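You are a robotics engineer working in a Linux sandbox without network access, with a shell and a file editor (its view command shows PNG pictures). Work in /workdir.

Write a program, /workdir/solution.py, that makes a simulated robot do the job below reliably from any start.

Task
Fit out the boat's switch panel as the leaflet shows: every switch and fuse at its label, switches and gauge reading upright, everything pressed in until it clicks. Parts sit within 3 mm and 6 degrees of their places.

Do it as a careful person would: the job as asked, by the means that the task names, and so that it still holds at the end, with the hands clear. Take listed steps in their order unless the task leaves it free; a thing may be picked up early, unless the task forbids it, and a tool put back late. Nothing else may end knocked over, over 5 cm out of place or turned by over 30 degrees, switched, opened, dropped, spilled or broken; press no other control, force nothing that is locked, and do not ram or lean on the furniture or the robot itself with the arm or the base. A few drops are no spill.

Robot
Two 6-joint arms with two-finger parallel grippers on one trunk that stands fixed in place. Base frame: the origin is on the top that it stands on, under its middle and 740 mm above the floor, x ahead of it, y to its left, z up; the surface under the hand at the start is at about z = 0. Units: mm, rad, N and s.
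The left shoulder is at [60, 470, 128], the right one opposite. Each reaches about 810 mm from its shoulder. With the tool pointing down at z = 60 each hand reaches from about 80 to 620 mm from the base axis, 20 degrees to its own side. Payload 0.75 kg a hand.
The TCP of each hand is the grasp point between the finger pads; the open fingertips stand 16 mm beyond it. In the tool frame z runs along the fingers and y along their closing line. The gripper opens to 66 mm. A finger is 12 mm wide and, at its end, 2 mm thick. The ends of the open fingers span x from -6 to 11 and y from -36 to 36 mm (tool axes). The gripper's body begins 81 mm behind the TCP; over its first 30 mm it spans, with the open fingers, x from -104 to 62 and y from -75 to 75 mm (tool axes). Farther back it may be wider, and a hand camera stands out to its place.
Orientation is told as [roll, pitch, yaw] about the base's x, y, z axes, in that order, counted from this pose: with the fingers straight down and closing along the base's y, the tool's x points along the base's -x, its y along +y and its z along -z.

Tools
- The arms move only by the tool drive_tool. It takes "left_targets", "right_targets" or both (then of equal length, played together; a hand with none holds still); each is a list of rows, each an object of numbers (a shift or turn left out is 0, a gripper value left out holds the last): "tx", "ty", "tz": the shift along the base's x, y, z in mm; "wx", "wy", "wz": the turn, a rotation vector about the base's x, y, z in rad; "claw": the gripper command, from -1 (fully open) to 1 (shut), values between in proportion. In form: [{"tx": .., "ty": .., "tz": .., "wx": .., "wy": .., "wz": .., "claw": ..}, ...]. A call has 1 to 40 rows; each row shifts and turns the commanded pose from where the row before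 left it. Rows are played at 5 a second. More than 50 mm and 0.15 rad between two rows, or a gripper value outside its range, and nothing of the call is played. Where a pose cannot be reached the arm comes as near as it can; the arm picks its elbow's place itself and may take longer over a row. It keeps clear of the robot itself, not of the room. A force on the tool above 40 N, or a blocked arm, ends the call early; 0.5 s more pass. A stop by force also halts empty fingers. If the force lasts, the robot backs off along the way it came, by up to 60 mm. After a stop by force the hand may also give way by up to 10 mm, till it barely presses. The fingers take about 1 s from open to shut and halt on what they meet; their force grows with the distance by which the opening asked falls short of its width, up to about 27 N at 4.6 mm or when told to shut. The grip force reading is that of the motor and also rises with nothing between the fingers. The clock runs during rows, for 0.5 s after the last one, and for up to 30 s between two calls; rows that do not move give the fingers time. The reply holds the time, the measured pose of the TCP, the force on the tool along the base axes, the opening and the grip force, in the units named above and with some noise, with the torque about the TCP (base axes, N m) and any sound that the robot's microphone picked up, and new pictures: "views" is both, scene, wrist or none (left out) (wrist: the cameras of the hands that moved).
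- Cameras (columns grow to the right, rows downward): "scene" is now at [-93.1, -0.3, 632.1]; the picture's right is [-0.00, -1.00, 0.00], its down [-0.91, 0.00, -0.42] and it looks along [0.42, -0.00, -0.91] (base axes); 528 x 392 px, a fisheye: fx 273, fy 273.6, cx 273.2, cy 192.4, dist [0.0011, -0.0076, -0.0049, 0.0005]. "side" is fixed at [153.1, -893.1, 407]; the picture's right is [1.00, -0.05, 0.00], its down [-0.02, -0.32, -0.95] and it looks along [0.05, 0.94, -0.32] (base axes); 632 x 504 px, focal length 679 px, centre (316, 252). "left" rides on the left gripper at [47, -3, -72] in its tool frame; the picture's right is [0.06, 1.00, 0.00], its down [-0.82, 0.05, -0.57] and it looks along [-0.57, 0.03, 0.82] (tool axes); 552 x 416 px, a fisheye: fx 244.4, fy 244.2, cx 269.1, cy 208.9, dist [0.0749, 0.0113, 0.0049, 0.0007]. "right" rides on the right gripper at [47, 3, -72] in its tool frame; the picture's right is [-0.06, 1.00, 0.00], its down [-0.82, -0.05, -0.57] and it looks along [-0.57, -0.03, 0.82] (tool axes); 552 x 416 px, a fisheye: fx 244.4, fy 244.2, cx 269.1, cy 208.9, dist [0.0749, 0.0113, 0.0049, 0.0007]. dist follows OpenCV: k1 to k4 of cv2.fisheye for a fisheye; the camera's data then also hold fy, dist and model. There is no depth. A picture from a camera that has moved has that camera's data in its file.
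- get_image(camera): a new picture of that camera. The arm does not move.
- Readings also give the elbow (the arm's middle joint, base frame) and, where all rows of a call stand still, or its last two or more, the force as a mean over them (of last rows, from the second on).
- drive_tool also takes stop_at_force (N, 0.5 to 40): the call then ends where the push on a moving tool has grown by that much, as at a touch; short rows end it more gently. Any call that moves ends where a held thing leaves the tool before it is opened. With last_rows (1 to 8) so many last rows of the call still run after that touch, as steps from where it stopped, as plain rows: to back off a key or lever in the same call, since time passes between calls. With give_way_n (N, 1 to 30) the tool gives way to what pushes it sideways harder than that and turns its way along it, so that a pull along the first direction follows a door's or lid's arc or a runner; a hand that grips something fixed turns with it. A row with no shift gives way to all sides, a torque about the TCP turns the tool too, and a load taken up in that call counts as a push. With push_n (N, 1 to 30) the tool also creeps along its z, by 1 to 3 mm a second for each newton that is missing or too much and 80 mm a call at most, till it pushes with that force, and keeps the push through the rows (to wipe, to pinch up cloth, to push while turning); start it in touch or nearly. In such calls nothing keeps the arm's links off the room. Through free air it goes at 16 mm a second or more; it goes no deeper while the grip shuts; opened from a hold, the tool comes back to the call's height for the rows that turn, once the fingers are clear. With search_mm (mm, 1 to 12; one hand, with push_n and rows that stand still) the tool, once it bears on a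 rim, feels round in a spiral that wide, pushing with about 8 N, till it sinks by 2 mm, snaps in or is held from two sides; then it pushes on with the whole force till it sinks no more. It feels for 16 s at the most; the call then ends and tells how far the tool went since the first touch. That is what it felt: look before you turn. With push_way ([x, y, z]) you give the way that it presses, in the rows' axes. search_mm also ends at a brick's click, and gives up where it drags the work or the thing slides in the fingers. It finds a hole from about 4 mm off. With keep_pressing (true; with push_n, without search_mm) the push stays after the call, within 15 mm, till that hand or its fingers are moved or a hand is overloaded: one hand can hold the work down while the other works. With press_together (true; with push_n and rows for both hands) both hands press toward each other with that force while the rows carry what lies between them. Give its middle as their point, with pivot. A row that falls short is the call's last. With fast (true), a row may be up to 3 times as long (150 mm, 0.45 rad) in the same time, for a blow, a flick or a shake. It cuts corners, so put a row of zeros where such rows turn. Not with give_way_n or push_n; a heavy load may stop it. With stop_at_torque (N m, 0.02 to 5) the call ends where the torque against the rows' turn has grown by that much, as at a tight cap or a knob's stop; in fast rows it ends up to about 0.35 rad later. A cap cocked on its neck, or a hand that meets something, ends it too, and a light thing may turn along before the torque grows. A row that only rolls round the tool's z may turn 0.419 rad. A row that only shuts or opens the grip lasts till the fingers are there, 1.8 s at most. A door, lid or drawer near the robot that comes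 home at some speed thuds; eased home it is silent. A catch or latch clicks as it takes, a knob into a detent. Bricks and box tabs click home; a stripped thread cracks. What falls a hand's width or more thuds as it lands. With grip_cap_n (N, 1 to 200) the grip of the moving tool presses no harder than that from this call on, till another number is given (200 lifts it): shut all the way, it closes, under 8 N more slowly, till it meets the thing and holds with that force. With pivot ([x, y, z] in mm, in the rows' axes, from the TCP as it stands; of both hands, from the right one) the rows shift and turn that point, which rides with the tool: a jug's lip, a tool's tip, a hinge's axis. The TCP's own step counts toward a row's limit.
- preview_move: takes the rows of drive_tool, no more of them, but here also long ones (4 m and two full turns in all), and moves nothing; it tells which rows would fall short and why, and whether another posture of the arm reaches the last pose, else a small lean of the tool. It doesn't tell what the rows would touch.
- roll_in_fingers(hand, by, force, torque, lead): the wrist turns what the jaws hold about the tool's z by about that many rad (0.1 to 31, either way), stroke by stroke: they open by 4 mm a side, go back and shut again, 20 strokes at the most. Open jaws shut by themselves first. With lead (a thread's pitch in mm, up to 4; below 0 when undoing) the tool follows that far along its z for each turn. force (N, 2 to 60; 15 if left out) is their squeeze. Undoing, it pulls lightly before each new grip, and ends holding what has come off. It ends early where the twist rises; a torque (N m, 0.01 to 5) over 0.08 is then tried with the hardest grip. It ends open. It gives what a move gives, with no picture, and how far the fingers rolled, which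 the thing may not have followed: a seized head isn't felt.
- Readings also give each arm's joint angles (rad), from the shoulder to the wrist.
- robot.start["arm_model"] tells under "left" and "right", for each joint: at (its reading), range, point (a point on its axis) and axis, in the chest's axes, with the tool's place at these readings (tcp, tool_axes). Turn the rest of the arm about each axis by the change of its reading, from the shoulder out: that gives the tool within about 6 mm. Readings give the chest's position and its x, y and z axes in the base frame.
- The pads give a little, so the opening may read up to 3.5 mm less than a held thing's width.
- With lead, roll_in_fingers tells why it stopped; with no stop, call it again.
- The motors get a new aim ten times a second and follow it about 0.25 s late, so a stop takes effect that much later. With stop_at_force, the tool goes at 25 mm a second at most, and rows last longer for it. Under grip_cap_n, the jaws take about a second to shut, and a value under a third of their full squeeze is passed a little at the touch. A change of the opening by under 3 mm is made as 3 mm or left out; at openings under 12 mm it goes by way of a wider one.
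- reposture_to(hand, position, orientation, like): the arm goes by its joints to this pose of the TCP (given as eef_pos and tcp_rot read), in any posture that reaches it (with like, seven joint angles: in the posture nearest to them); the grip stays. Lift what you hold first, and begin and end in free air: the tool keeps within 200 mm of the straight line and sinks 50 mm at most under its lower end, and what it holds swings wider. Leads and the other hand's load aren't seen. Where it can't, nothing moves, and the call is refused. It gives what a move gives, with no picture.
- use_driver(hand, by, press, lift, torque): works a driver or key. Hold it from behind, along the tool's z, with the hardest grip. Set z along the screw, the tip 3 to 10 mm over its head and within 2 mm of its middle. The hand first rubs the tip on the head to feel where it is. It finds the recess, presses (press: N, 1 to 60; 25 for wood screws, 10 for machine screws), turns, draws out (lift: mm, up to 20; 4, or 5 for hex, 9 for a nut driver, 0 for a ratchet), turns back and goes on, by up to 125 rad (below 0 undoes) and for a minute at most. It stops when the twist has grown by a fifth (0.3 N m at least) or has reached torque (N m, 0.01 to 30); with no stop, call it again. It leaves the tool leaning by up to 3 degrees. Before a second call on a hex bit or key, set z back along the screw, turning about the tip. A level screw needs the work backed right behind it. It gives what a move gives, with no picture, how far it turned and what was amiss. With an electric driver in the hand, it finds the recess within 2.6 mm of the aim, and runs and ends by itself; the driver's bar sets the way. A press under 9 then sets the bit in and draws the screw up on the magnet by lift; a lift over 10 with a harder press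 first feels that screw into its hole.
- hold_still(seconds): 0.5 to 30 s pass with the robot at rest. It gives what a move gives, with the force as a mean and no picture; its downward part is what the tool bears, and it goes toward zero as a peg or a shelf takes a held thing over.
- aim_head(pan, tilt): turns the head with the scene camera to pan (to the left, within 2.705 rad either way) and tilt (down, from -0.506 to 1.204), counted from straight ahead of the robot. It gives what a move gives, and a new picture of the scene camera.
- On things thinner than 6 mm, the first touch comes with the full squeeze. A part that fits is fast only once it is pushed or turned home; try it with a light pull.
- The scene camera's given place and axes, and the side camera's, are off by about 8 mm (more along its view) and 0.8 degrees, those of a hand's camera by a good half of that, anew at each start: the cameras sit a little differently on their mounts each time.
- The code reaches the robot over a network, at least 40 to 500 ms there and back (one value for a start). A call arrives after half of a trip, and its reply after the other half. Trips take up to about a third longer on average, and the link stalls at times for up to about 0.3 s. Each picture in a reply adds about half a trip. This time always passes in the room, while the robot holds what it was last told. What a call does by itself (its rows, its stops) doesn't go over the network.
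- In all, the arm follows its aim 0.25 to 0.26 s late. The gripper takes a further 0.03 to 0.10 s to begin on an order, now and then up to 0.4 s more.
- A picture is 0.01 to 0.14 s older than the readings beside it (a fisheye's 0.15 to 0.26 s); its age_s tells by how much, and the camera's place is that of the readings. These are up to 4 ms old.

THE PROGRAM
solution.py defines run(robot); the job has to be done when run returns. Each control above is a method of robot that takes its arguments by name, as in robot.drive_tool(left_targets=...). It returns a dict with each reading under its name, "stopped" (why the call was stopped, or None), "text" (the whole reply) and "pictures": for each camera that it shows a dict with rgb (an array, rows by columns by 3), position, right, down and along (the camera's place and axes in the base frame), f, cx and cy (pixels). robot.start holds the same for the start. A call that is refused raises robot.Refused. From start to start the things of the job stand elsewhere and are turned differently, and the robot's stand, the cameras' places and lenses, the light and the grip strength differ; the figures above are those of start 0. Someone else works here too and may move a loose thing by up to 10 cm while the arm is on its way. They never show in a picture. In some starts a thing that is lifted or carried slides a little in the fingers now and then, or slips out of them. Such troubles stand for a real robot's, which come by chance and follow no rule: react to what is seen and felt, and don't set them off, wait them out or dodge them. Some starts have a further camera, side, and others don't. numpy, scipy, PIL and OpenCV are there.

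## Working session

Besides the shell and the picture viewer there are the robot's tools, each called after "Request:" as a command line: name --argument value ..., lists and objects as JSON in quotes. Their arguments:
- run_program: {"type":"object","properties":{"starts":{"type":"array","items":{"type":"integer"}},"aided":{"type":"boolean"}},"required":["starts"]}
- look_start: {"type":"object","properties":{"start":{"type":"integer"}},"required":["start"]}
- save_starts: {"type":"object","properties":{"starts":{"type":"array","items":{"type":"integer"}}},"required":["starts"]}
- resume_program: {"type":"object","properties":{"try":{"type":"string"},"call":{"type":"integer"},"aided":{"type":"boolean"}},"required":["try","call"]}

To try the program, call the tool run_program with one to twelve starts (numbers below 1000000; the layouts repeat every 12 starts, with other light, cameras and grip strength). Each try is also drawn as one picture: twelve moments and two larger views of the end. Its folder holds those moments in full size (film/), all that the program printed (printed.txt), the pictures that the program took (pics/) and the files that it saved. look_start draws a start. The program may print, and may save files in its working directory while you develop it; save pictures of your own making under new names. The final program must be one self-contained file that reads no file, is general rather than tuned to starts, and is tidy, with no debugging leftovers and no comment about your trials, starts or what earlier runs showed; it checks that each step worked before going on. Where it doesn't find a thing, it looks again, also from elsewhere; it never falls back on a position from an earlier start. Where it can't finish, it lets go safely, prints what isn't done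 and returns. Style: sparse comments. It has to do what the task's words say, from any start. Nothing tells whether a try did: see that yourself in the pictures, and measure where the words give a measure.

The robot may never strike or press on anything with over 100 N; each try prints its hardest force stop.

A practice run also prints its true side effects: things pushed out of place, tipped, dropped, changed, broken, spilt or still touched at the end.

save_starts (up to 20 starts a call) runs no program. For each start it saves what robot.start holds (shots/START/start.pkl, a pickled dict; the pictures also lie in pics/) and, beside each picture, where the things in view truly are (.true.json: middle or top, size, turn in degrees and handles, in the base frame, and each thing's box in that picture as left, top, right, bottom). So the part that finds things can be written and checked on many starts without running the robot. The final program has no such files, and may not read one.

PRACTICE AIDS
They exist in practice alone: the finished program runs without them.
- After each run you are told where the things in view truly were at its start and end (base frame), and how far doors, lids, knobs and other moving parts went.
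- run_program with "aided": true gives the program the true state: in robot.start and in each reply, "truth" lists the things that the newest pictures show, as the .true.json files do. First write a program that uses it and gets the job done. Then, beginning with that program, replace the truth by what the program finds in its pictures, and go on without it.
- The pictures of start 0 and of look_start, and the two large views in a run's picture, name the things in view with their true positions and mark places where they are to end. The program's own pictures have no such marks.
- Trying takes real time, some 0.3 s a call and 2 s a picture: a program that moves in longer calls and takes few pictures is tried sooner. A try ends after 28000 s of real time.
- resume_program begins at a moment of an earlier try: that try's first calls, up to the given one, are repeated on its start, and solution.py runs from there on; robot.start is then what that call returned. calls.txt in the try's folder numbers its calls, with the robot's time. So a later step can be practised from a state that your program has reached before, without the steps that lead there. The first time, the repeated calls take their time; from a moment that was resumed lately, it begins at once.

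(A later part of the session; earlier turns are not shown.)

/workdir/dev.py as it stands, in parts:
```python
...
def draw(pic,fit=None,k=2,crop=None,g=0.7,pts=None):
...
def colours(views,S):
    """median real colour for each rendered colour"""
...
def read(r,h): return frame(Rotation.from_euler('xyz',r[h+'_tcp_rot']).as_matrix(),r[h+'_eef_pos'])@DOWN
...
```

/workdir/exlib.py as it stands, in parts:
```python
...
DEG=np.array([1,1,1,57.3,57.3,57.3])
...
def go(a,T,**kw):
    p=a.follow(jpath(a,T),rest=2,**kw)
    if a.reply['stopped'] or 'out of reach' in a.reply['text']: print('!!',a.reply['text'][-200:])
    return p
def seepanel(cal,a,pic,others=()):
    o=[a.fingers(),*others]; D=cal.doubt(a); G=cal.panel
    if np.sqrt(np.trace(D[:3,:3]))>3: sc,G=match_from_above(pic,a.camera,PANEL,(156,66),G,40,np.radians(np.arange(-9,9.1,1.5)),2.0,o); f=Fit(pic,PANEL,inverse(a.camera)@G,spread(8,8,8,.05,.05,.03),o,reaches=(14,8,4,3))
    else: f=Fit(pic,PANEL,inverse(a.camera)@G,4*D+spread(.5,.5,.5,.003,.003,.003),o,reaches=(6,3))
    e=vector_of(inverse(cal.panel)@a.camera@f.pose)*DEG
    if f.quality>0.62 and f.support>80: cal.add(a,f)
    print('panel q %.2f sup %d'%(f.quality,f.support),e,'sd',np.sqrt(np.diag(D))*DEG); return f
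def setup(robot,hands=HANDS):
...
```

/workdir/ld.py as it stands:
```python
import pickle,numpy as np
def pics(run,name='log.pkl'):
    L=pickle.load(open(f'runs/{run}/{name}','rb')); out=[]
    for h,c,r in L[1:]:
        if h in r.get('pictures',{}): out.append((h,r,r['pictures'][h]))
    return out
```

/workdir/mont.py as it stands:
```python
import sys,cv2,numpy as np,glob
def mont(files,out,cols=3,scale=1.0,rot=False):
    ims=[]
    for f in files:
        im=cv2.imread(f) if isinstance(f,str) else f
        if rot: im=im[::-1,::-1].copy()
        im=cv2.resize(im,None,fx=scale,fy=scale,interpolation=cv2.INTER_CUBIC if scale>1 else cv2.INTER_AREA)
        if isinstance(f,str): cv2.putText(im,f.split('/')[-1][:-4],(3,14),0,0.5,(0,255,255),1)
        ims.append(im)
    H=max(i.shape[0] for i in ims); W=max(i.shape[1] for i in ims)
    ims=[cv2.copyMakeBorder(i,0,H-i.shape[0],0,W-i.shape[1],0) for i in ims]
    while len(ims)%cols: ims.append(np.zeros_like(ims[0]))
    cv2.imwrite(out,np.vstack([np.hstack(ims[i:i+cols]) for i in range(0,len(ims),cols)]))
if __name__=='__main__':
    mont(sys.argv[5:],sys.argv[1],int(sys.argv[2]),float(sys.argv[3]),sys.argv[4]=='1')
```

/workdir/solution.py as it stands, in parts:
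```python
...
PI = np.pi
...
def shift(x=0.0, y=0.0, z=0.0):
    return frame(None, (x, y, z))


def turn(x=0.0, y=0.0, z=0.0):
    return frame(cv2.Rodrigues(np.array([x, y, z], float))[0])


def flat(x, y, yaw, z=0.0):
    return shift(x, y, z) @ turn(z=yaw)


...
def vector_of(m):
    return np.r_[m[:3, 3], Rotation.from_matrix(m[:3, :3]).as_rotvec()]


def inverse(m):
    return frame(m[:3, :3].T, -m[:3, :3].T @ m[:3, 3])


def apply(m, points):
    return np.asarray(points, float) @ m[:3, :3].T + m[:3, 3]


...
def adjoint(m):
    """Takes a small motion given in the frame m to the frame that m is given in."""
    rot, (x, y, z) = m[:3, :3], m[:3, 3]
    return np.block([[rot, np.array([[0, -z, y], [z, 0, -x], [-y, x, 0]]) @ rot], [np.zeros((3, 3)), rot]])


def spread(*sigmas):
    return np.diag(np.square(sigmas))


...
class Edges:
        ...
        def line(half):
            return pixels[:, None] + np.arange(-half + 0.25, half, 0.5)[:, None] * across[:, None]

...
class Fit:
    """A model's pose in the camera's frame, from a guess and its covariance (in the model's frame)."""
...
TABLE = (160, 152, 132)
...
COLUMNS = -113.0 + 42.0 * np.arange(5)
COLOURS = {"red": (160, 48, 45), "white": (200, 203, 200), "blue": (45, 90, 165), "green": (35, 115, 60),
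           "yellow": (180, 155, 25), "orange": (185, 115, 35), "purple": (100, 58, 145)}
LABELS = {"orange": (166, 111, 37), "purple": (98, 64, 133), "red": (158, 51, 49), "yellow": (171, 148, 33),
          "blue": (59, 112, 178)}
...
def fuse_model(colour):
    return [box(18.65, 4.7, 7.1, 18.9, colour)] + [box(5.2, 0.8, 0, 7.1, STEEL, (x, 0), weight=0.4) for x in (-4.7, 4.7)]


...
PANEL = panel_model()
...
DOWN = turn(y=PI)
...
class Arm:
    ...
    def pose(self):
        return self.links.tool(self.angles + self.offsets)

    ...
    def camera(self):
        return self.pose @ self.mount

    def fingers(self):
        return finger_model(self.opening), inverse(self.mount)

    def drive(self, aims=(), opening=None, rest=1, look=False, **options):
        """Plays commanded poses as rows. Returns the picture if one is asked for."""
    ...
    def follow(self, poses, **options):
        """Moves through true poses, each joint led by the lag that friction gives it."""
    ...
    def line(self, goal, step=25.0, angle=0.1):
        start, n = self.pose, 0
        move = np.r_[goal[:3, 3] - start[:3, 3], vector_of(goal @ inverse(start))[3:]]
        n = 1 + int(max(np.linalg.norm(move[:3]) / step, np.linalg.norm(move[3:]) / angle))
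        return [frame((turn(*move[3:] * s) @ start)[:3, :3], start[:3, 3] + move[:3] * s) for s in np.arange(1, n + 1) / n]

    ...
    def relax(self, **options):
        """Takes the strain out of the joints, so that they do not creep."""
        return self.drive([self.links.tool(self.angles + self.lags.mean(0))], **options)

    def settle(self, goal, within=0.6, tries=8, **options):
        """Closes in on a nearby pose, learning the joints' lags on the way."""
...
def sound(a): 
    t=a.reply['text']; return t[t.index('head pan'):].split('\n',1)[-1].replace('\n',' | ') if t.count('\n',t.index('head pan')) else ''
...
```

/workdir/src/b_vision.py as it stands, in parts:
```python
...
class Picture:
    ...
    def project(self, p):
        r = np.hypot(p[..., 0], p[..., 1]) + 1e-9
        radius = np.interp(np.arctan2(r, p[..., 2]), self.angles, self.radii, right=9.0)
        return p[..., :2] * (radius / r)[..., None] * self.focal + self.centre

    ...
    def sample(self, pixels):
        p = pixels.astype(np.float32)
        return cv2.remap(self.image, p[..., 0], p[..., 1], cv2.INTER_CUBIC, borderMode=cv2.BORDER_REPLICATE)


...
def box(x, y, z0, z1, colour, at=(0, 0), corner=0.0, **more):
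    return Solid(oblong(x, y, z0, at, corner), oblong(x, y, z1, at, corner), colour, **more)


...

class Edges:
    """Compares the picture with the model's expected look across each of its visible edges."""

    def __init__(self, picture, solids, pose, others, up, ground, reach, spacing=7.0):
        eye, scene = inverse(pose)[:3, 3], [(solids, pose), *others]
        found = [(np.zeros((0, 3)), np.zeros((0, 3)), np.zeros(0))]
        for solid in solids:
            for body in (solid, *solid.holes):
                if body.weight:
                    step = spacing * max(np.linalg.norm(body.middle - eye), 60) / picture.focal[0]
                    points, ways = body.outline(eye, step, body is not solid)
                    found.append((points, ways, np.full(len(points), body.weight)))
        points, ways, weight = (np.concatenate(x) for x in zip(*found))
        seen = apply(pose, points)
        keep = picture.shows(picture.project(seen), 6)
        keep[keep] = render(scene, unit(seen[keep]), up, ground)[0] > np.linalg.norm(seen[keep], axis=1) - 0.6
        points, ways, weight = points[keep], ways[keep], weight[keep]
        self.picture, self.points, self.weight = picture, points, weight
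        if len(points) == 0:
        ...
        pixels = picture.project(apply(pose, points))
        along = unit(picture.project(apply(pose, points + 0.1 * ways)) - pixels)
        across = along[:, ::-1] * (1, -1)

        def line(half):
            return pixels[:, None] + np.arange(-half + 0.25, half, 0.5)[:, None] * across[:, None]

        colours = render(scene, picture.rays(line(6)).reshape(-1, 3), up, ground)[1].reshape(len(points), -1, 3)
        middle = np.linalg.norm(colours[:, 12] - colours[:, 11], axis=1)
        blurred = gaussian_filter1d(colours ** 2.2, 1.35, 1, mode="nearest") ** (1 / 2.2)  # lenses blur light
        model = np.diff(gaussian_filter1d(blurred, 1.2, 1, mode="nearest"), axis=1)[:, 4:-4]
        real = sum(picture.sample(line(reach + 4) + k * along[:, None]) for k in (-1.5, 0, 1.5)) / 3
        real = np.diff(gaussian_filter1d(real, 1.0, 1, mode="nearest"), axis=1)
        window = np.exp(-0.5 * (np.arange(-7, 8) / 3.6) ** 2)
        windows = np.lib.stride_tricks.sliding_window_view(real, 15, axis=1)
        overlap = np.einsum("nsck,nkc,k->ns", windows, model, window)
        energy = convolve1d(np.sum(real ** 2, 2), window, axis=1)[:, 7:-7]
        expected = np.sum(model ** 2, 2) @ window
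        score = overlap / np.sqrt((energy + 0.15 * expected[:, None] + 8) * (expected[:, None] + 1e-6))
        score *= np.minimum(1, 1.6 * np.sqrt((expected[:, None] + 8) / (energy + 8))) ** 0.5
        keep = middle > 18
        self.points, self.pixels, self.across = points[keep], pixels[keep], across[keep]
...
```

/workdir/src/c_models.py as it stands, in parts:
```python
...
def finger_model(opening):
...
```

View /workdir/v/a.png

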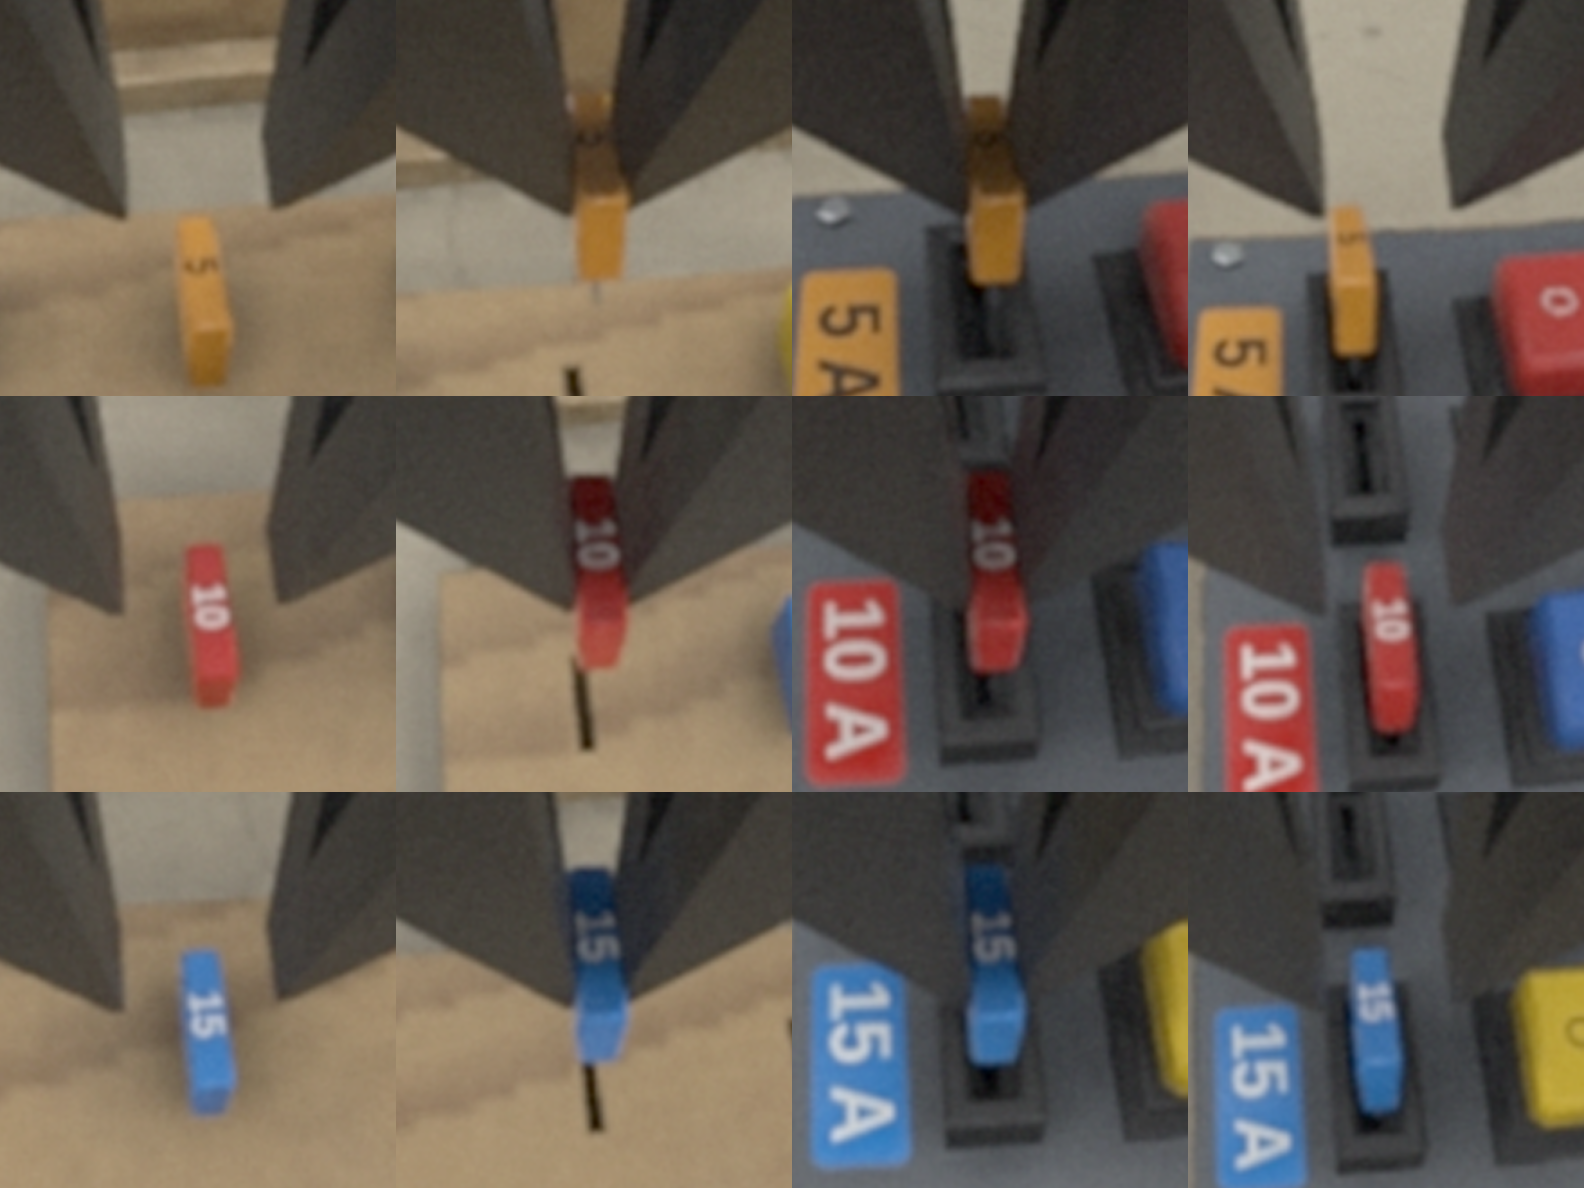

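```bash
cd /workdir && cat > ex9.py <<'E'
def rows_to(a,T):
    move=np.r_[T[:3,3]-a.aim[:3,3],vector_of(T@inverse(a.aim))[3:]]
    return dict(zip(("tx","ty","tz","wx","wy","wz"),move.tolist()))
def run(robot):
    arms,cal=setup(robot,('right',)); L,a=arms; log=[]; placed=[]
    for T in (flat(168,-355,1.57,25)@DOWN,flat(168,-355,0,25)@DOWN,flat(168,-355,-1.57,25)@DOWN,flat(223,-339,0.3,35)@DOWN):
        A=a.aim; r1=rows_to(a,shift(z=120)@T); a.aim=shift(z=120)@T; r2=rows_to(a,T); a.aim=A
        r=robot.preview_move(right_targets=[r1,r2]); print(r['text'][-600:],list(r.keys()))
    J=[(c+' fuse',fuse_model(COLOURS[c]),12,16,1,t,(x,-32,0),7,dx) for c,x,t,dx in zip(LABELS,COLUMNS,(.38,.3,0,0,0),(1.6,-1.6,0,.8,-.8))]
    try:
      for name,S,tip,op,flip,phi,at,depth,dx in J:
        print('==',name,dx); t=cal.truth[name]; X=shift(1.8,1.0)@flat(*t['centre'][:2],np.radians(t['yaw']),t['foot_top_z'][0])
        def look(tag):
            pic=a.look(); log.append((name,tag,a.pose,a.mount,a.opening,a.reply['pictures'][a.hand])); return pic
        def truth(): return [(t['centre'],t['yaw'],t['tilt']) for t in a.reply.get('truth',[]) if t['name']==name]
        def grasp(X): return X@turn(z=PI*flip)@shift(z=tip+5.3*abs(np.sin(phi))+3*np.cos(phi))@turn(y=-phi)@DOWN@shift(-3.3,0,-13)
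        G=grasp(X); go(a,shift(z=170-G[2,3])@G,opening=op); a.follow(a.line(shift(z=22)@G,12)); a.settle(shift(z=20)@G,1.0); pic=look('pre')
        f=Fit(pic,S,inverse(a.camera)@X,spread(2,2,.7,.005,.005,.03),[a.fingers()],ground=(165,135,100)); d=vector_of(inverse(X)@a.camera@f.pose); print('pre q %.2f'%f.quality,d*DEG); X=a.camera@f.pose
        G=grasp(X); a.follow(a.line(shift(z=1)@G,5)); a.settle(G,0.6); a.relax(); look('around'); a.relax(opening=0,rest=6); hold=inverse(a.pose)@X; look('gripped')
        a.follow(a.line(shift(z=35)@a.pose,6)); pic=look('held')
        def inhand(pic,hold,others,k=1):
            A=adjoint(inverse(hold)@shift(3,0,13)); g=inverse(a.mount)@hold
            f=Fit(pic,S,g,A@spread(2,.5,.4,.01,.02*k,.02)@A.T,[a.fingers(),*others],inverse(a.camera)[:3,2],TABLE); print('  hold q %.2f'%f.quality,vector_of(inverse(g)@f.pose)*DEG,truth()); return a.mount@f.pose
        hold=inhand(pic,hold,[]); a.follow(a.line(shift(z=150-a.pose[2,3])@a.pose))
        def tool(z): return cal.panel@shift(*at)@shift(dx,0,depth+z)@inverse(hold)
        go(a,tool(45)); a.follow(a.line(tool(9),8)); a.settle(tool(8),1.0); a.relax(); pic=look('above'); held=(S,inverse(a.mount)@hold); O=[(s,inverse(a.camera)@cal.panel@p) for s,p in placed]
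        seepanel(cal,a,pic,[held]+O); hold=inhand(pic,hold,[(PANEL,inverse(a.camera)@cal.panel)]+O)
        def state(tag): print('  ',tag,vector_of(inverse(cal.panel@shift(*at))@a.pose@hold)*DEG,a.force,truth(),sound(a))
        a.follow(a.line(tool(3),3)); ok=a.settle(tool(2),0.45,14); state('hover %s'%ok)
        for z in np.arange(0.5,-26,-1.5):
            a.follow([tool(z)],rest=1); look('z%.1f'%z); state('z%.1f'%(z+depth))
            if 'heard' in a.reply['text'] or a.force[2]>30 or a.reply['stopped']: break
        a.relax(); a.drive(opening=a.opening+10,rest=4); a.follow(a.line(a.pose@shift(z=-25),6)); look('out'); placed.append((S,shift(*at)))
        print('  ',truth(),apply(cal.panel,at)); a.follow(a.line(shift(z=150-a.pose[2,3])@a.pose))
    finally: pickle.dump((log,cal.panel),open('log.pkl','wb'))
E
cat src/[a-e]_*.py exlib.py ex9.py > solution.py
```

```text
(no output)
```

Request:
run_program --starts '[0]' --aided true

```text
start 0: the program crashed; ended at 110 s after 58 calls; force stops 0; side effects: panel fuse0 is still touched; picture: runs/016_start0/film.png
truly, at the start (base frame, mm): red rocker switch middle [89.0, 114.0, 18.0], turned -53.0 degrees; white rocker switch middle [100.0, 169.0, 18.0], turned -85.0 degrees; blue rocker switch middle [118.0, 238.0, 18.0], turned -56.0 degrees; green rocker switch middle [321.0, 84.0, 18.0], turned -105.0 degrees; yellow rocker switch middle [329.0, 135.0, 18.0], turned -108.0 degrees; orange fuse middle [214.0, -266.0, 17.0], turned -94.0 degrees; purple fuse middle [281.0, -271.0, 17.0], turned -94.0 degrees; red fuse middle [146.0, -262.0, 17.0], turned -94.0 degrees; yellow fuse middle [248.0, -269.0, 17.0], turned -94.0 degrees; blue fuse middle [180.0, -264.0, 17.0],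 turned -94.0 degrees; volt gauge middle [164.0, -344.0, 17.0], turned -104.0 degrees; power outlet middle [223.0, -339.0, 20.0], turned -101.0 degrees; rubber dust cap middle [336.0, -349.0, 12.0], turned -66.0 degrees; switch panel leaflet middle [488.0, -34.0, 133.0], turned -96.0 degrees; fuse stand middle [214.0, -266.0, 7.0], turned -4.0 degrees
truly, at the end (base frame, mm): red rocker switch middle [89.0, 114.0, 18.0], turned -53.0 degrees; white rocker switch middle [100.0, 169.0, 18.0], turned -85.0 degrees; blue rocker switch middle [118.0, 238.0, 18.0], turned -56.0 degrees; green rocker switch middle [321.0, 84.0, 18.0], turned -105.0 degrees; yellow rocker switch middle [329.0, 135.0, 18.0], turned -108.0 degrees; orange fuse middle [184.0, 70.0, 67.0], turned -90.0 degrees; purple fuse middle [281.0, -271.0, 17.0], turned -94.0 degrees; red fuse middle [145.0, -261.0, 17.0], turned -94.0 degrees; yellow fuse middle [247.0, -268.0, 17.0], turned -94.0 degrees; blue fuse middle [179.0, -264.0, 17.0], turned -94.0 degrees; volt gauge middle [164.0, -344.0, 17.0], turned -104.0 degrees; power outlet middle [223.0, -339.0, 20.0], turned -101.0 degrees; rubber dust cap middle [336.0, -349.0, 12.0], turned -66.0 degrees; switch panel leaflet middle [488.0, -34.0, 133.0], turned -96.0 degrees; fuse stand middle [212.0, -266.0, 7.0], turned -4.0 degrees
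] sd [1.17 2.76 1.6  0.37 0.47 0.18]
panel q 0.80 sup 471 [-0.5  -0.21  0.63  0.01  0.16  0.06] sd [0.66 0.68 0.55 0.15 0.13 0.09]
panel q 0.92 sup 697 [ 0.37  0.14 -0.2  -0.33 -0.18  0.08] sd [0.35 0.5  0.39 0.16 0.15 0.07]
panel q 0.83 sup 586 [ 0.23 -0.16  0.11 -0.06  0.12 -0.01] sd [0.19 0.17 0.18 0.11 0.08 0.05]
[ 0.33  0.35 -0.23 -1.56 -0.33 -5.25]
right hand would fall short: row 2 (row 2: the arm would meet the robot's body; short by 26.0 mm and 0.0 rad; no clear posture reaches the last pose from here; it does with the tool turned by [-0.262, 0.0, 0.0] rad about the base axes) ['stopped', 'text', 'right hand would fall short', 'truth', 'pictures']
right hand would fall short: row 2 (row 2: the arm would meet the robot's body; short by 53.0 mm and 0.0 rad; no clear posture reaches the last pose from here; it does with the tool turned by [-0.524, 0.0, 0.0] rad about the base axes) ['stopped', 'text', 'right hand would fall short', 'truth', 'pictures']
right hand would fall short: row 2 (row 2: the arm would meet the robot's body; short by 25.0 mm and 0.0 rad; no clear posture reaches the last pose from here; it does with the tool turned by [-0.262, 0.0, 0.0] rad about the base axes) ['stopped', 'text', 'right hand would fall short', 'truth', 'pictures']
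every row is in reach ['stopped', 'text', 'every row is in reach', 'truth', 'pictures']
== orange fuse 1.6
pre q 0.04 [ 0.22  0.24 -0.03 -0.    0.    0.04]
  hold q 0.25 [-0.46 -0.32  0.17 -0.15  0.05 -0.28] [([213.0, -266.0, 52.0], -94.0, 1)]
panel q 0.78 sup 361 [-0.31  0.12 -0.01 -0.14 -0.11 -0.01] sd [0.23 0.67 0.33 0.11 0.07 0.06]
  hold q 0.56 [ 1.65 -0.3  -0.64 -0.2   0.07  0.13] [([182.0, 68.0, 71.0], -90.0, 0)]
Traceback (most recent call last):
  File "solution.py", line 688, in run
    a.follow(a.line(tool(3),3)); ok=a.settle(tool(2),0.45,14); state('hover %s'%ok)
                                                               ~~~~~^^^^^^^^^^^^^^^
  File "solution.py", line 687, in state
    def state(tag): print('  ',tag,vector_of(inverse(cal.panel@shift(*at))@a.pose@hold)*DEG,a.force,truth(),sound(a))
                                                                                                            ^^^^^
NameError: name 'sound' is not defined. Did you mean: 'round'?
```

```bash
cd /workdir && export OMP_NUM_THREADS=1 && cat >> exlib.py <<'E'
def sound(a): 
    t=a.reply['text']; return t[t.index('head pan'):].split('\n',1)[-1].replace('\n',' | ') if t.count('\n',t.index('head pan')) else ''
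E
cat > t7.py <<'E'
from dev import *
log,P=pickle.load(open('runs/016_start0/log.pkl','rb'))
ims=[]
S=fuse_model(COLOURS['orange'])
X=shift(1.8,1.0)@flat(214,-266,np.radians(-94),7)
for name,tag,T,M,w,d in log:
    pic=Picture(d); c=pic.project(apply(inverse(M),(3,0,22)))
    if tag in('pre','around','gripped'):
        G=inverse(T@M)@X
        f=Fit(pic,S,G,spread(2,2,.7,.005,.005,.03),[(finger_model(w),inverse(M))],ground=(165,135,100)); print(tag,f.quality,vector_of(inverse(G)@f.pose)*DEG)
        c=pic.project(apply(G,(0,0,12)))
        ims.append(draw(pic,f,6,crop=(*c,40),pts=pic.project(apply(G,S[0].corners))))
    else: ims.append(draw(pic,None,6,crop=(*c,40)))
mont(ims,'v/a.png',3,0.9)
E
python t7.py
```

```text
pre 0.035622871304288796 [ 0.22  0.24 -0.03 -0.    0.    0.04]
around 0.16215580820782033 [ 0.25  0.89 -0.04  0.01  0.   -0.61]
gripped 0.03751148004597174 [ 0.01 -0.25  0.01  0.   -0.   -0.01]
```

View /workdir/v/a.png

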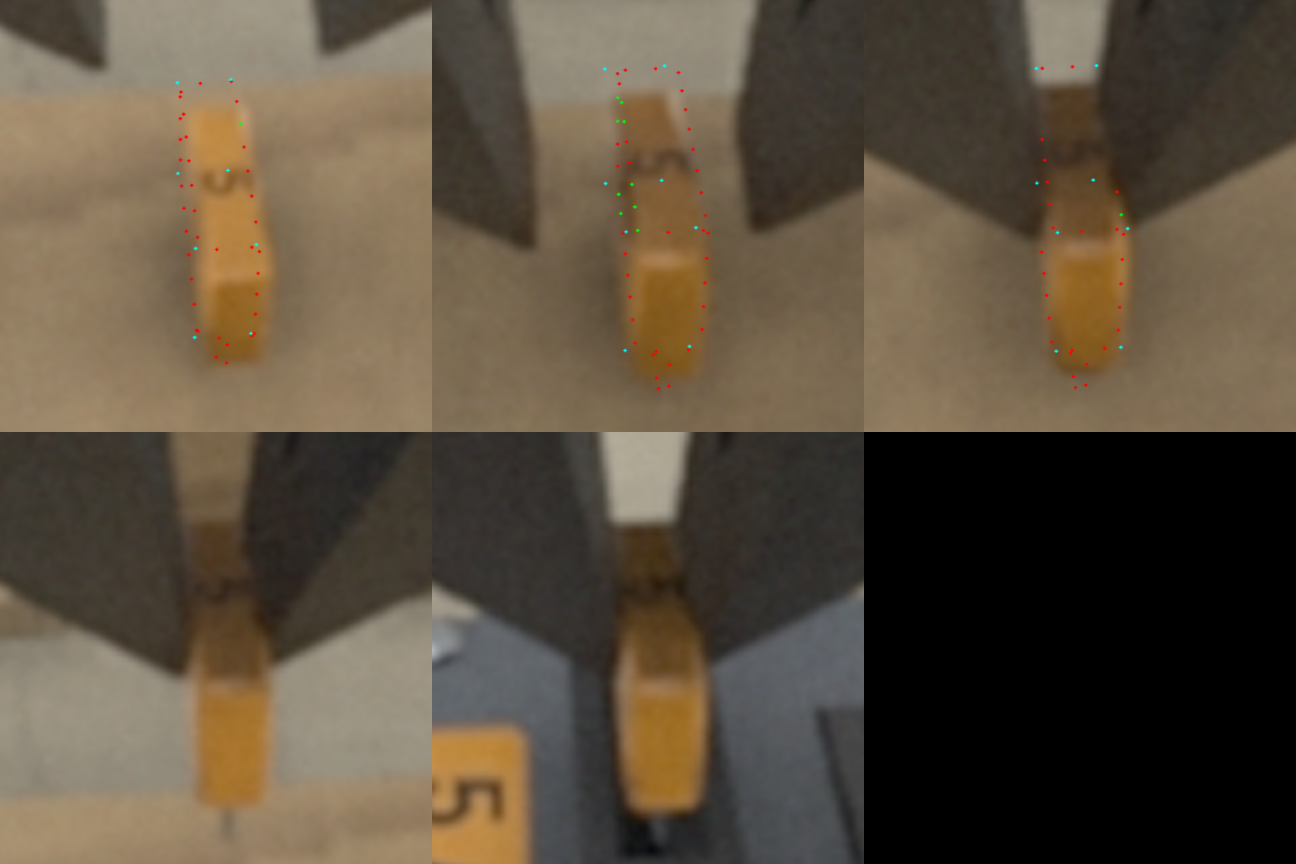

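```bash
cd /workdir && export OMP_NUM_THREADS=1 && python - <<'E'
s=open('src/b_vision.py').read()
old=s[s.index("        middle = np.linalg.norm(colours[:, 12]"):s.index("        window = np.exp(")]
new='''        tints = tint(colours[:, 11:13])
        tinted = np.linalg.norm(tints[:, 1] - tints[:, 0], axis=1) > 0.27
        shaded = ~tinted & (np.linalg.norm(tints, axis=2).min(1) > 0.35)

        def features(rgb):
            return np.where(tinted[:, None, None], 130 * (tint(rgb) + 0.25 * np.log(rgb + 30).mean(2, keepdims=True)), rgb)

        middle = np.linalg.norm(np.diff(features(colours[:, 11:13]), axis=1)[:, 0], axis=1) * ~shaded
        blurred = gaussian_filter1d(colours ** 2.2, 1.35, 1, mode="nearest") ** (1 / 2.2)  # lenses blur light
        model = np.diff(gaussian_filter1d(features(blurred), 1.2, 1, mode="nearest"), axis=1)[:, 4:-4]
        real = sum(picture.sample(line(reach + 4) + k * along[:, None]) for k in (-1.5, 0, 1.5)) / 3
        real = np.diff(gaussian_filter1d(features(np.maximum(real, 0)), 1.0, 1, mode="nearest"), axis=1)
'''
s=s.replace(old,new)
s=s.replace('''class Edges:''','''def tint(rgb):
    """What is left of a colour without its brightness."""
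    logs = np.log(np.asarray(rgb, np.float32) + 30)
    return logs - logs.mean(-1, keepdims=True)


class Edges:''')
s=s.replace("step = spacing * max(np.linalg.norm(body.middle - eye), 60) / picture.focal[0]\n","step = min(spacing * max(np.linalg.norm(body.middle - eye), 60) / picture.focal[0], body.radius / 9)\n")
open('src/b_vision.py','w').write(s)
E
cat > t7.py <<'E'
from dev import *
ims=[]
for run in ('016_start0','015_start0'):
  log,P=pickle.load(open(f'runs/{run}/log.pkl','rb'))
  pos={'orange':(214,-266),'red':(146,-262),'blue':(180,-264)}
  for name,tag,T,M,w,d in log:
    if 'fuse' not in name or tag=='out': continue
    S=fuse_model(COLOURS[name.split()[0]]); pic=Picture(d); F=(finger_model(w),inverse(M))
    if tag in('pre','around','gripped'):
        X=shift(1,0)@flat(*pos[name.split()[0]],np.radians(-94),7); G=inverse(T@M)@X
        f=Fit(pic,S,G,spread(2,2,.4,.005,.005,.03),[F,([box(50,180,-7,7,(165,135,100),weight=0)],G)]); print(name,tag,'%.2f'%f.quality,vector_of(inverse(G)@f.pose)*DEG,np.sqrt(np.diag(f.covariance))*DEG)
        hold=inverse(T)@T@M@f.pose
        if tag=='pre': phi={'orange':.38}.get(name.split()[0],0); hold=inverse(turn(z=PI)@shift(z=12+5.3*abs(np.sin(phi))+3*np.cos(phi))@turn(y=-phi)@DOWN@shift(-3.3,0,-13))
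    else:
        G=inverse(M)@hold; A=adjoint(inverse(hold)@shift(3,0,13)); O=[(PANEL,inverse(T@M)@P)] if tag=='above' else []
        f=Fit(pic,S,G,A@spread(2,.5,.4,.01,.02,.02)@A.T,[F,*O],inverse(T@M)[:3,2],TABLE); print(name,tag,'%.2f'%f.quality,vector_of(inverse(G)@f.pose)*DEG,np.sqrt(np.diag(f.covariance))*DEG)
    ims.append(draw(pic,f,5,crop=(*pic.project(apply(G,(0,0,12))),32)))
mont(ims,'v/a.png',5,0.9)
E
python t7.py
```

```text
orange fuse pre 0.61 [ 1.92  1.54 -0.12  0.    0.   -0.01] [0.37 0.13 0.38 0.28 0.29 0.75]
orange fuse around 0.47 [ 1.84  1.41 -0.13 -0.01  0.   -1.19] [0.42 0.12 0.38 0.28 0.29 0.71]
orange fuse gripped 0.45 [ 1.08  0.46 -0.07  0.    0.   -0.43] [0.44 0.21 0.38 0.28 0.29 1.41]
orange fuse held 0.60 [-0.3   0.13  0.1  -0.07  0.07 -0.48] [0.47 0.12 0.33 0.49 1.13 0.84]
orange fuse above 0.48 [ 0.13  0.16 -0.02 -0.29  0.06 -0.06] [0.47 0.17 0.32 0.55 1.11 0.91]
orange fuse pre 0.70 [-0.36 -0.18  0.02  0.02 -0.    0.16] [0.39 0.12 0.38 0.28 0.29 0.64]
orange fuse held 0.57 [-0.53 -0.2   0.22 -0.3   0.11 -0.37] [0.46 0.14 0.32 0.51 1.12 0.76]
orange fuse above 0.43 [-0.16 -0.13  0.07  0.04 -0.03  0.11] [0.45 0.17 0.3  0.58 1.09 0.8 ]
red fuse pre 0.64 [-1.09  0.24  0.04 -0.03 -0.01  0.48] [0.25 0.13 0.39 0.28 0.29 0.7 ]
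red fuse held 0.56 [ 0.7  -0.19 -0.13 -0.    0.04  0.05] [0.34 0.2  0.38 0.53 1.11 0.82]
red fuse above 0.46 [ 0.87 -0.08  0.04 -0.    0.03  0.59] [0.34 0.21 0.38 0.54 1.12 0.82]
blue fuse pre 0.75 [-0.52  0.4   0.1  -0.1  -0.01  0.74] [0.24 0.11 0.38 0.28 0.29 0.56]
blue fuse held 0.67 [ 0.34 -0.18 -0.11  0.02  0.03  0.3 ] [0.34 0.17 0.37 0.49 1.11 0.74]
blue fuse above 0.53 [ 0.4  -0.18  0.05 -0.04  0.03  0.61] [0.35 0.22 0.38 0.54 1.13 0.95]
```

View /workdir/v/a.png

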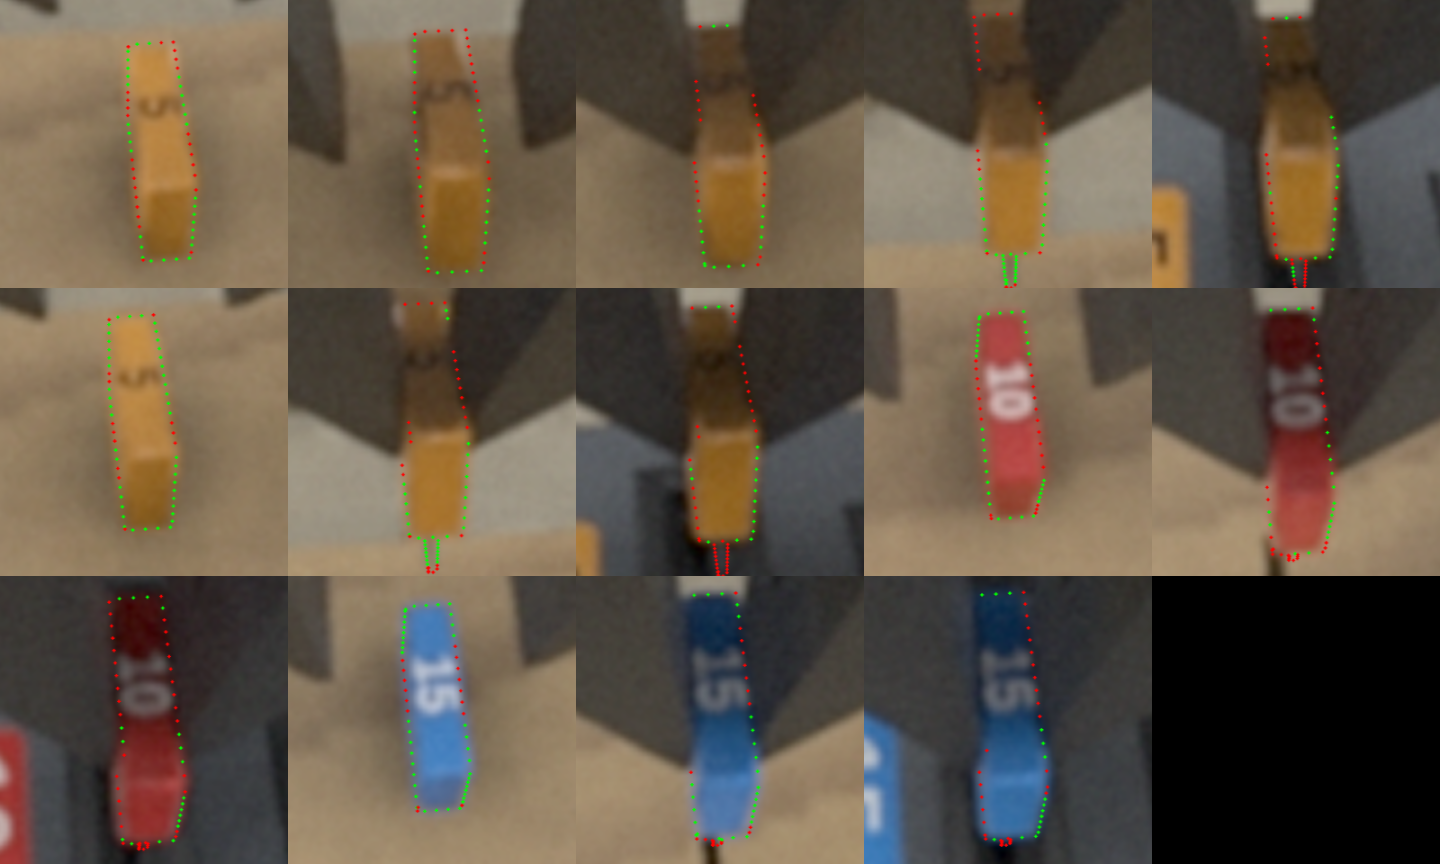

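```bash
cd /workdir && export OMP_NUM_THREADS=1 && python - <<'E'
s=open('src/b_vision.py').read()
s=s.replace("""                    step = min(spacing * max(np.linalg.norm(body.middle - eye), 60) / picture.focal[0], body.radius / 9)
""","""                    pixel = max(np.linalg.norm(body.middle - eye), 60) / picture.focal[0]
                    step = np.clip(body.radius / 9, 3.5 * pixel, spacing * pixel)
""")
open('src/b_vision.py','w').write(s)
E
cat m_parts2.py; python - <<'E'
import pickle
L=pickle.load(open('/workdir/runs/012_start0/log.pkl','rb'))
print(type(L),len(L)); 
for e in L[:60]:
    print([x if isinstance(x,(str,float,int)) else type(x).__name__ for x in e],end='; ')
E
```

```text
from dev import *
DK=(46,46,46)
COL=dict(red=(165,48,45),white=(200,203,200),blue=(45,85,160),green=(35,115,60),yellow=(180,155,25),orange=(190,120,35),purple=(105,60,150))
def moved(m,*outlines): return [apply(m,o) for o in outlines]
def switch(D,c):
    m=shift(y=D['cy'],z=D['top'])@turn(x=D['tilt']/20)
    o=lambda i,z:oblong(D['cw']-2*i,D['cl']-2*i,z,corner=D['cr']-i)
    return [box(D['bw'],D['bl'],0,D['bh'],DK),box(D['fw'],D['fl'],D['bh'],D['ft'],DK,corner=1.0),
      Solid(*moved(m,o(0,-10),o(0,-D['r'])),c),Solid(*moved(m,o(0,-D['r']),o(D['r'],0)),c),
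      Solid(*moved(m,oblong(D['ww'],D['wl'],-0.02,(0,D['wy'])),oblong(D['ww'],D['wl'],0.02,(0,D['wy']))),(70,70,70),weight=0.5)]
def fuse(D,c):
    return [box(D['l'],D['t'],7,D['top'],c)]
def outlet(D,c):
    return [disc(D['bd'],0,D['bh'],(50,50,50)),disc(D['fd'],D['bh'],D['top'],(62,62,64),holes=[disc(D['hd'],10,D['top'],(22,22,22))])]
def gauge(D,c):
    return [disc(D['bd'],0,D['bh'],(46,46,46)),disc(D['fd'],D['bh'],D['top']-D['r'],(175,172,165)),Solid(circle(D['fd'],D['top']-D['r']),circle(D['fd']-2*D['r'],D['top']),(230,230,232))]
def cap(D,c):
    c=(145,42,42)
    return [disc(D['pd'],0,D['z0'],c),disc(D['fd'],D['z0'],D['z1'],c),disc(D['kd'],D['z1'],D['top'],c)]
CASES={'switch':(switch,dict(bw=21,bl=36,bh=21,fw=24,fl=44,ft=24,cw=22,cl=39,top=33.7,tilt=-0.5,cy=0,r=1.0,cr=2.6,ww=12,wl=4,wy=13)),
 'fuse':(fuse,dict(l=19,t=5,top=19)),'outlet':(outlet,dict(bd=28.4,bh=29.6,top=39,hd=21,fd=36)),'gauge':(gauge,dict(bd=28.4,bh=24,top=34,fd=36,r=1)),'cap':(cap,dict(pd=19.6,z0=8,z1=11,kd=14,top=23,fd=30))}
def kind(n): return n.split()[-1]
def model(n,D=None): b,D0=CASES[kind(n)]; return b(D or D0,COL.get(n.split()[0]))
def views(kd,run):
    log,PP,M,TR=pickle.load(open(f'runs/{run}/log.pkl','rb')); G={n:flat(*t['centre'][:2],np.radians(t['yaw']),t['foot_top_z'][0]) for n,t in TR.items() if kind(n) in CASES}; V=[]
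    t=TR['fuse stand']; stand=([box(180,50,0,14,(165,135,100))],flat(*t['centre'][:2],np.radians(t['yaw'])))
    for n0,h,T,w,d in log:
        m=M[HANDS.index(h)]; C=inverse(T@m); pic=Picture(d)
        for n in G:
            p=apply(C@G[n],[0,0,15])
            if kind(n)!=kd or np.linalg.norm(p)>175 or not pic.shows(pic.project(p),50): continue
            o=[(finger_model(w),inverse(m)),(stand[0],C@stand[1]),(PANEL,C@PP)]+[(model(k),C@G[k]) for k in G if k!=n]
            V.append(dict(pic=pic,name=(run,n),C=C,G=G[n],pose=C@G[n],guess=C@G[n],cov=spread(1.5,1.5,.7,.01,.01,.02),others=o,up=C[:3,2],ground=(150,146,132)))
    return V
if __name__=='__main__':
  ims=[]
  for kd in sys.argv[1].split(','):
    V=views(kd,'013_start0')+views(kd,'013_start12'); b,D=CASES[kd]
    for it in range(5):
        Hs=[]
        for v in V:
            f=Fit(v['pic'],model(v['name'][1]),v['guess'],v['cov'],v['others'],v['up'],v['ground'],reaches=(5,3) if it==0 else (3,),start=v['pose']); v['pose']=f.pose; v['fit']=f
        if it==0: V=[v for v in V if v['fit'].support>8 and v['fit'].quality>0.4]
        for name in {v['name'] for v in V}:
            W=[v for v in V if v['name']==name]; I=[np.linalg.inv(np.linalg.inv(v['fit'].information+1e-3*np.eye(6))+spread(.25,.25,.25,.003,.003,.003)) for v in W]
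            e=[vector_of(inverse(v['C']@v['G'])@v['pose']) for v in W]; P=np.linalg.inv(spread(3,3,.05,.001,.001,.05))
            x=np.linalg.solve(sum(I)+P,sum(i@k for i,k in zip(I,e)))
            for v in W: v['G']=v['G']@pose_of(x); v['guess']=v['C']@v['G']; v['cov']=spread(.4,.4,.3,.004,.004,.006)
        # per colour groups share dimensions
        groups={}
        for v in V: groups.setdefault(v['name'][1],[]).append(v)
        res=[]
        for n,W in groups.items():
            E=dict(D); bundle(lambda d:model(n,d),E,list(D),W,1,1.0,False,(3,)); res.append((len(W),E))
            if it==4 and len(groups)>1: print(n,len(W),' '.join(f'{k}={x:.1f}' for k,x in E.items()))
        for k in D: D[k]=sum(n*E[k] for n,E in res)/sum(n for n,E in res)
    print(kd,len(V),'q',np.mean([v['fit'].quality for v in V]).round(2),' '.join(f'{k}={x:.2f}' for k,x in D.items()))
    print('scatter',np.std([vector_of(inverse(v['guess'])@v['pose']) for v in V],0)*DEG)
    for n,W in groups.items():
        print(n,end=': '); colours(W[::2],model(n)) if len(sys.argv)>2 else print()
    for v in V[::max(1,len(V)//6)][:6]:
        c=v['pic'].project(apply(v['pose'],[0,0,15])); ims.append(draw(v['pic'],v['fit'],2.6,(*c,55),0.6))
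  mont(ims,'v/a.png',6)
<class 'tuple'> 3
['tuple', 'tuple', 'tuple', 'tuple', 'tuple', 'tuple', 'tuple', 'tuple', 'tuple', 'tuple', 'tuple', 'tuple', 'tuple', 'tuple', 'tuple', 'tuple', 'tuple', 'tuple', 'tuple', 'tuple', 'tuple', 'tuple', 'tuple', 'tuple', 'tuple', 'tuple', 'tuple', 'tuple', 'tuple', 'tuple', 'tuple', 'tuple', 'tuple', 'tuple', 'tuple']; ['ndarray', 'ndarray', 'ndarray', 'ndarray']; ['ndarray', 'ndarray']; 
```

```bash
cd /workdir && export OMP_NUM_THREADS=1 && time python m_parts2.py fuse,switch,cap
```

```text
orange fuse 19 l=18.5 t=4.9 top=18.9
purple fuse 16 l=18.4 t=4.8 top=18.8
yellow fuse 20 l=18.4 t=4.7 top=18.9
blue fuse 15 l=18.3 t=4.9 top=19.1
red fuse 6 l=18.6 t=4.8 top=18.9
fuse 76 q 0.74 l=18.44 t=4.82 top=18.91
scatter [0.38 0.22 0.14 0.02 0.03 0.03]
orange fuse: 
purple fuse: 
yellow fuse: 
blue fuse: 
red fuse: 
white rocker switch 21 bw=20.0 bl=35.5 bh=22.3 fw=23.8 fl=43.8 ft=24.3 cw=22.1 cl=38.7 top=35.6 tilt=-0.1 cy=0.0 r=2.5 cr=2.4 ww=11.4 wl=4.3 wy=12.6
red rocker switch 8 bw=20.0 bl=35.6 bh=22.4 fw=24.0 fl=44.0 ft=24.0 cw=22.3 cl=39.1 top=35.6 tilt=-0.1 cy=0.0 r=2.5 cr=3.1 ww=11.6 wl=4.2 wy=12.9
blue rocker switch 17 bw=20.0 bl=35.6 bh=22.5 fw=23.9 fl=43.9 ft=24.0 cw=22.3 cl=39.2 top=35.5 tilt=-0.2 cy=0.1 r=2.6 cr=3.0 ww=11.2 wl=4.0 wy=12.5
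yellow rocker switch 12 bw=19.9 bl=35.6 bh=22.2 fw=23.9 fl=43.8 ft=24.0 cw=22.5 cl=39.2 top=35.4 tilt=-0.2 cy=-0.0 r=2.6 cr=3.3 ww=11.0 wl=3.7 wy=12.5
green rocker switch 4 bw=19.9 bl=35.5 bh=22.4 fw=23.9 fl=43.6 ft=24.0 cw=22.2 cl=39.2 top=35.9 tilt=-0.2 cy=0.1 r=3.0 cr=3.1 ww=11.3 wl=4.1 wy=12.2
switch 62 q 0.81 bw=19.96 bl=35.57 bh=22.35 fw=23.88 fl=43.85 ft=24.11 cw=22.27 cl=39.02 top=35.55 tilt=-0.14 cy=0.03 r=2.58 cr=2.89 ww=11.31 wl=4.09 wy=12.59
scatter [0.36 0.26 0.21 0.07 0.12 0.07]
white rocker switch: 
red rocker switch: 
blue rocker switch: 
yellow rocker switch: 
green rocker switch: 
cap 12 q 1.0 pd=18.94 z0=7.27 z1=9.47 kd=13.28 top=21.72 fd=29.71
scatter [0.24 0.46 0.22 0.03 0.03 0.  ]
rubber dust cap: 
real	0m16.888s
user	0m16.586s
sys	0m0.308s
```

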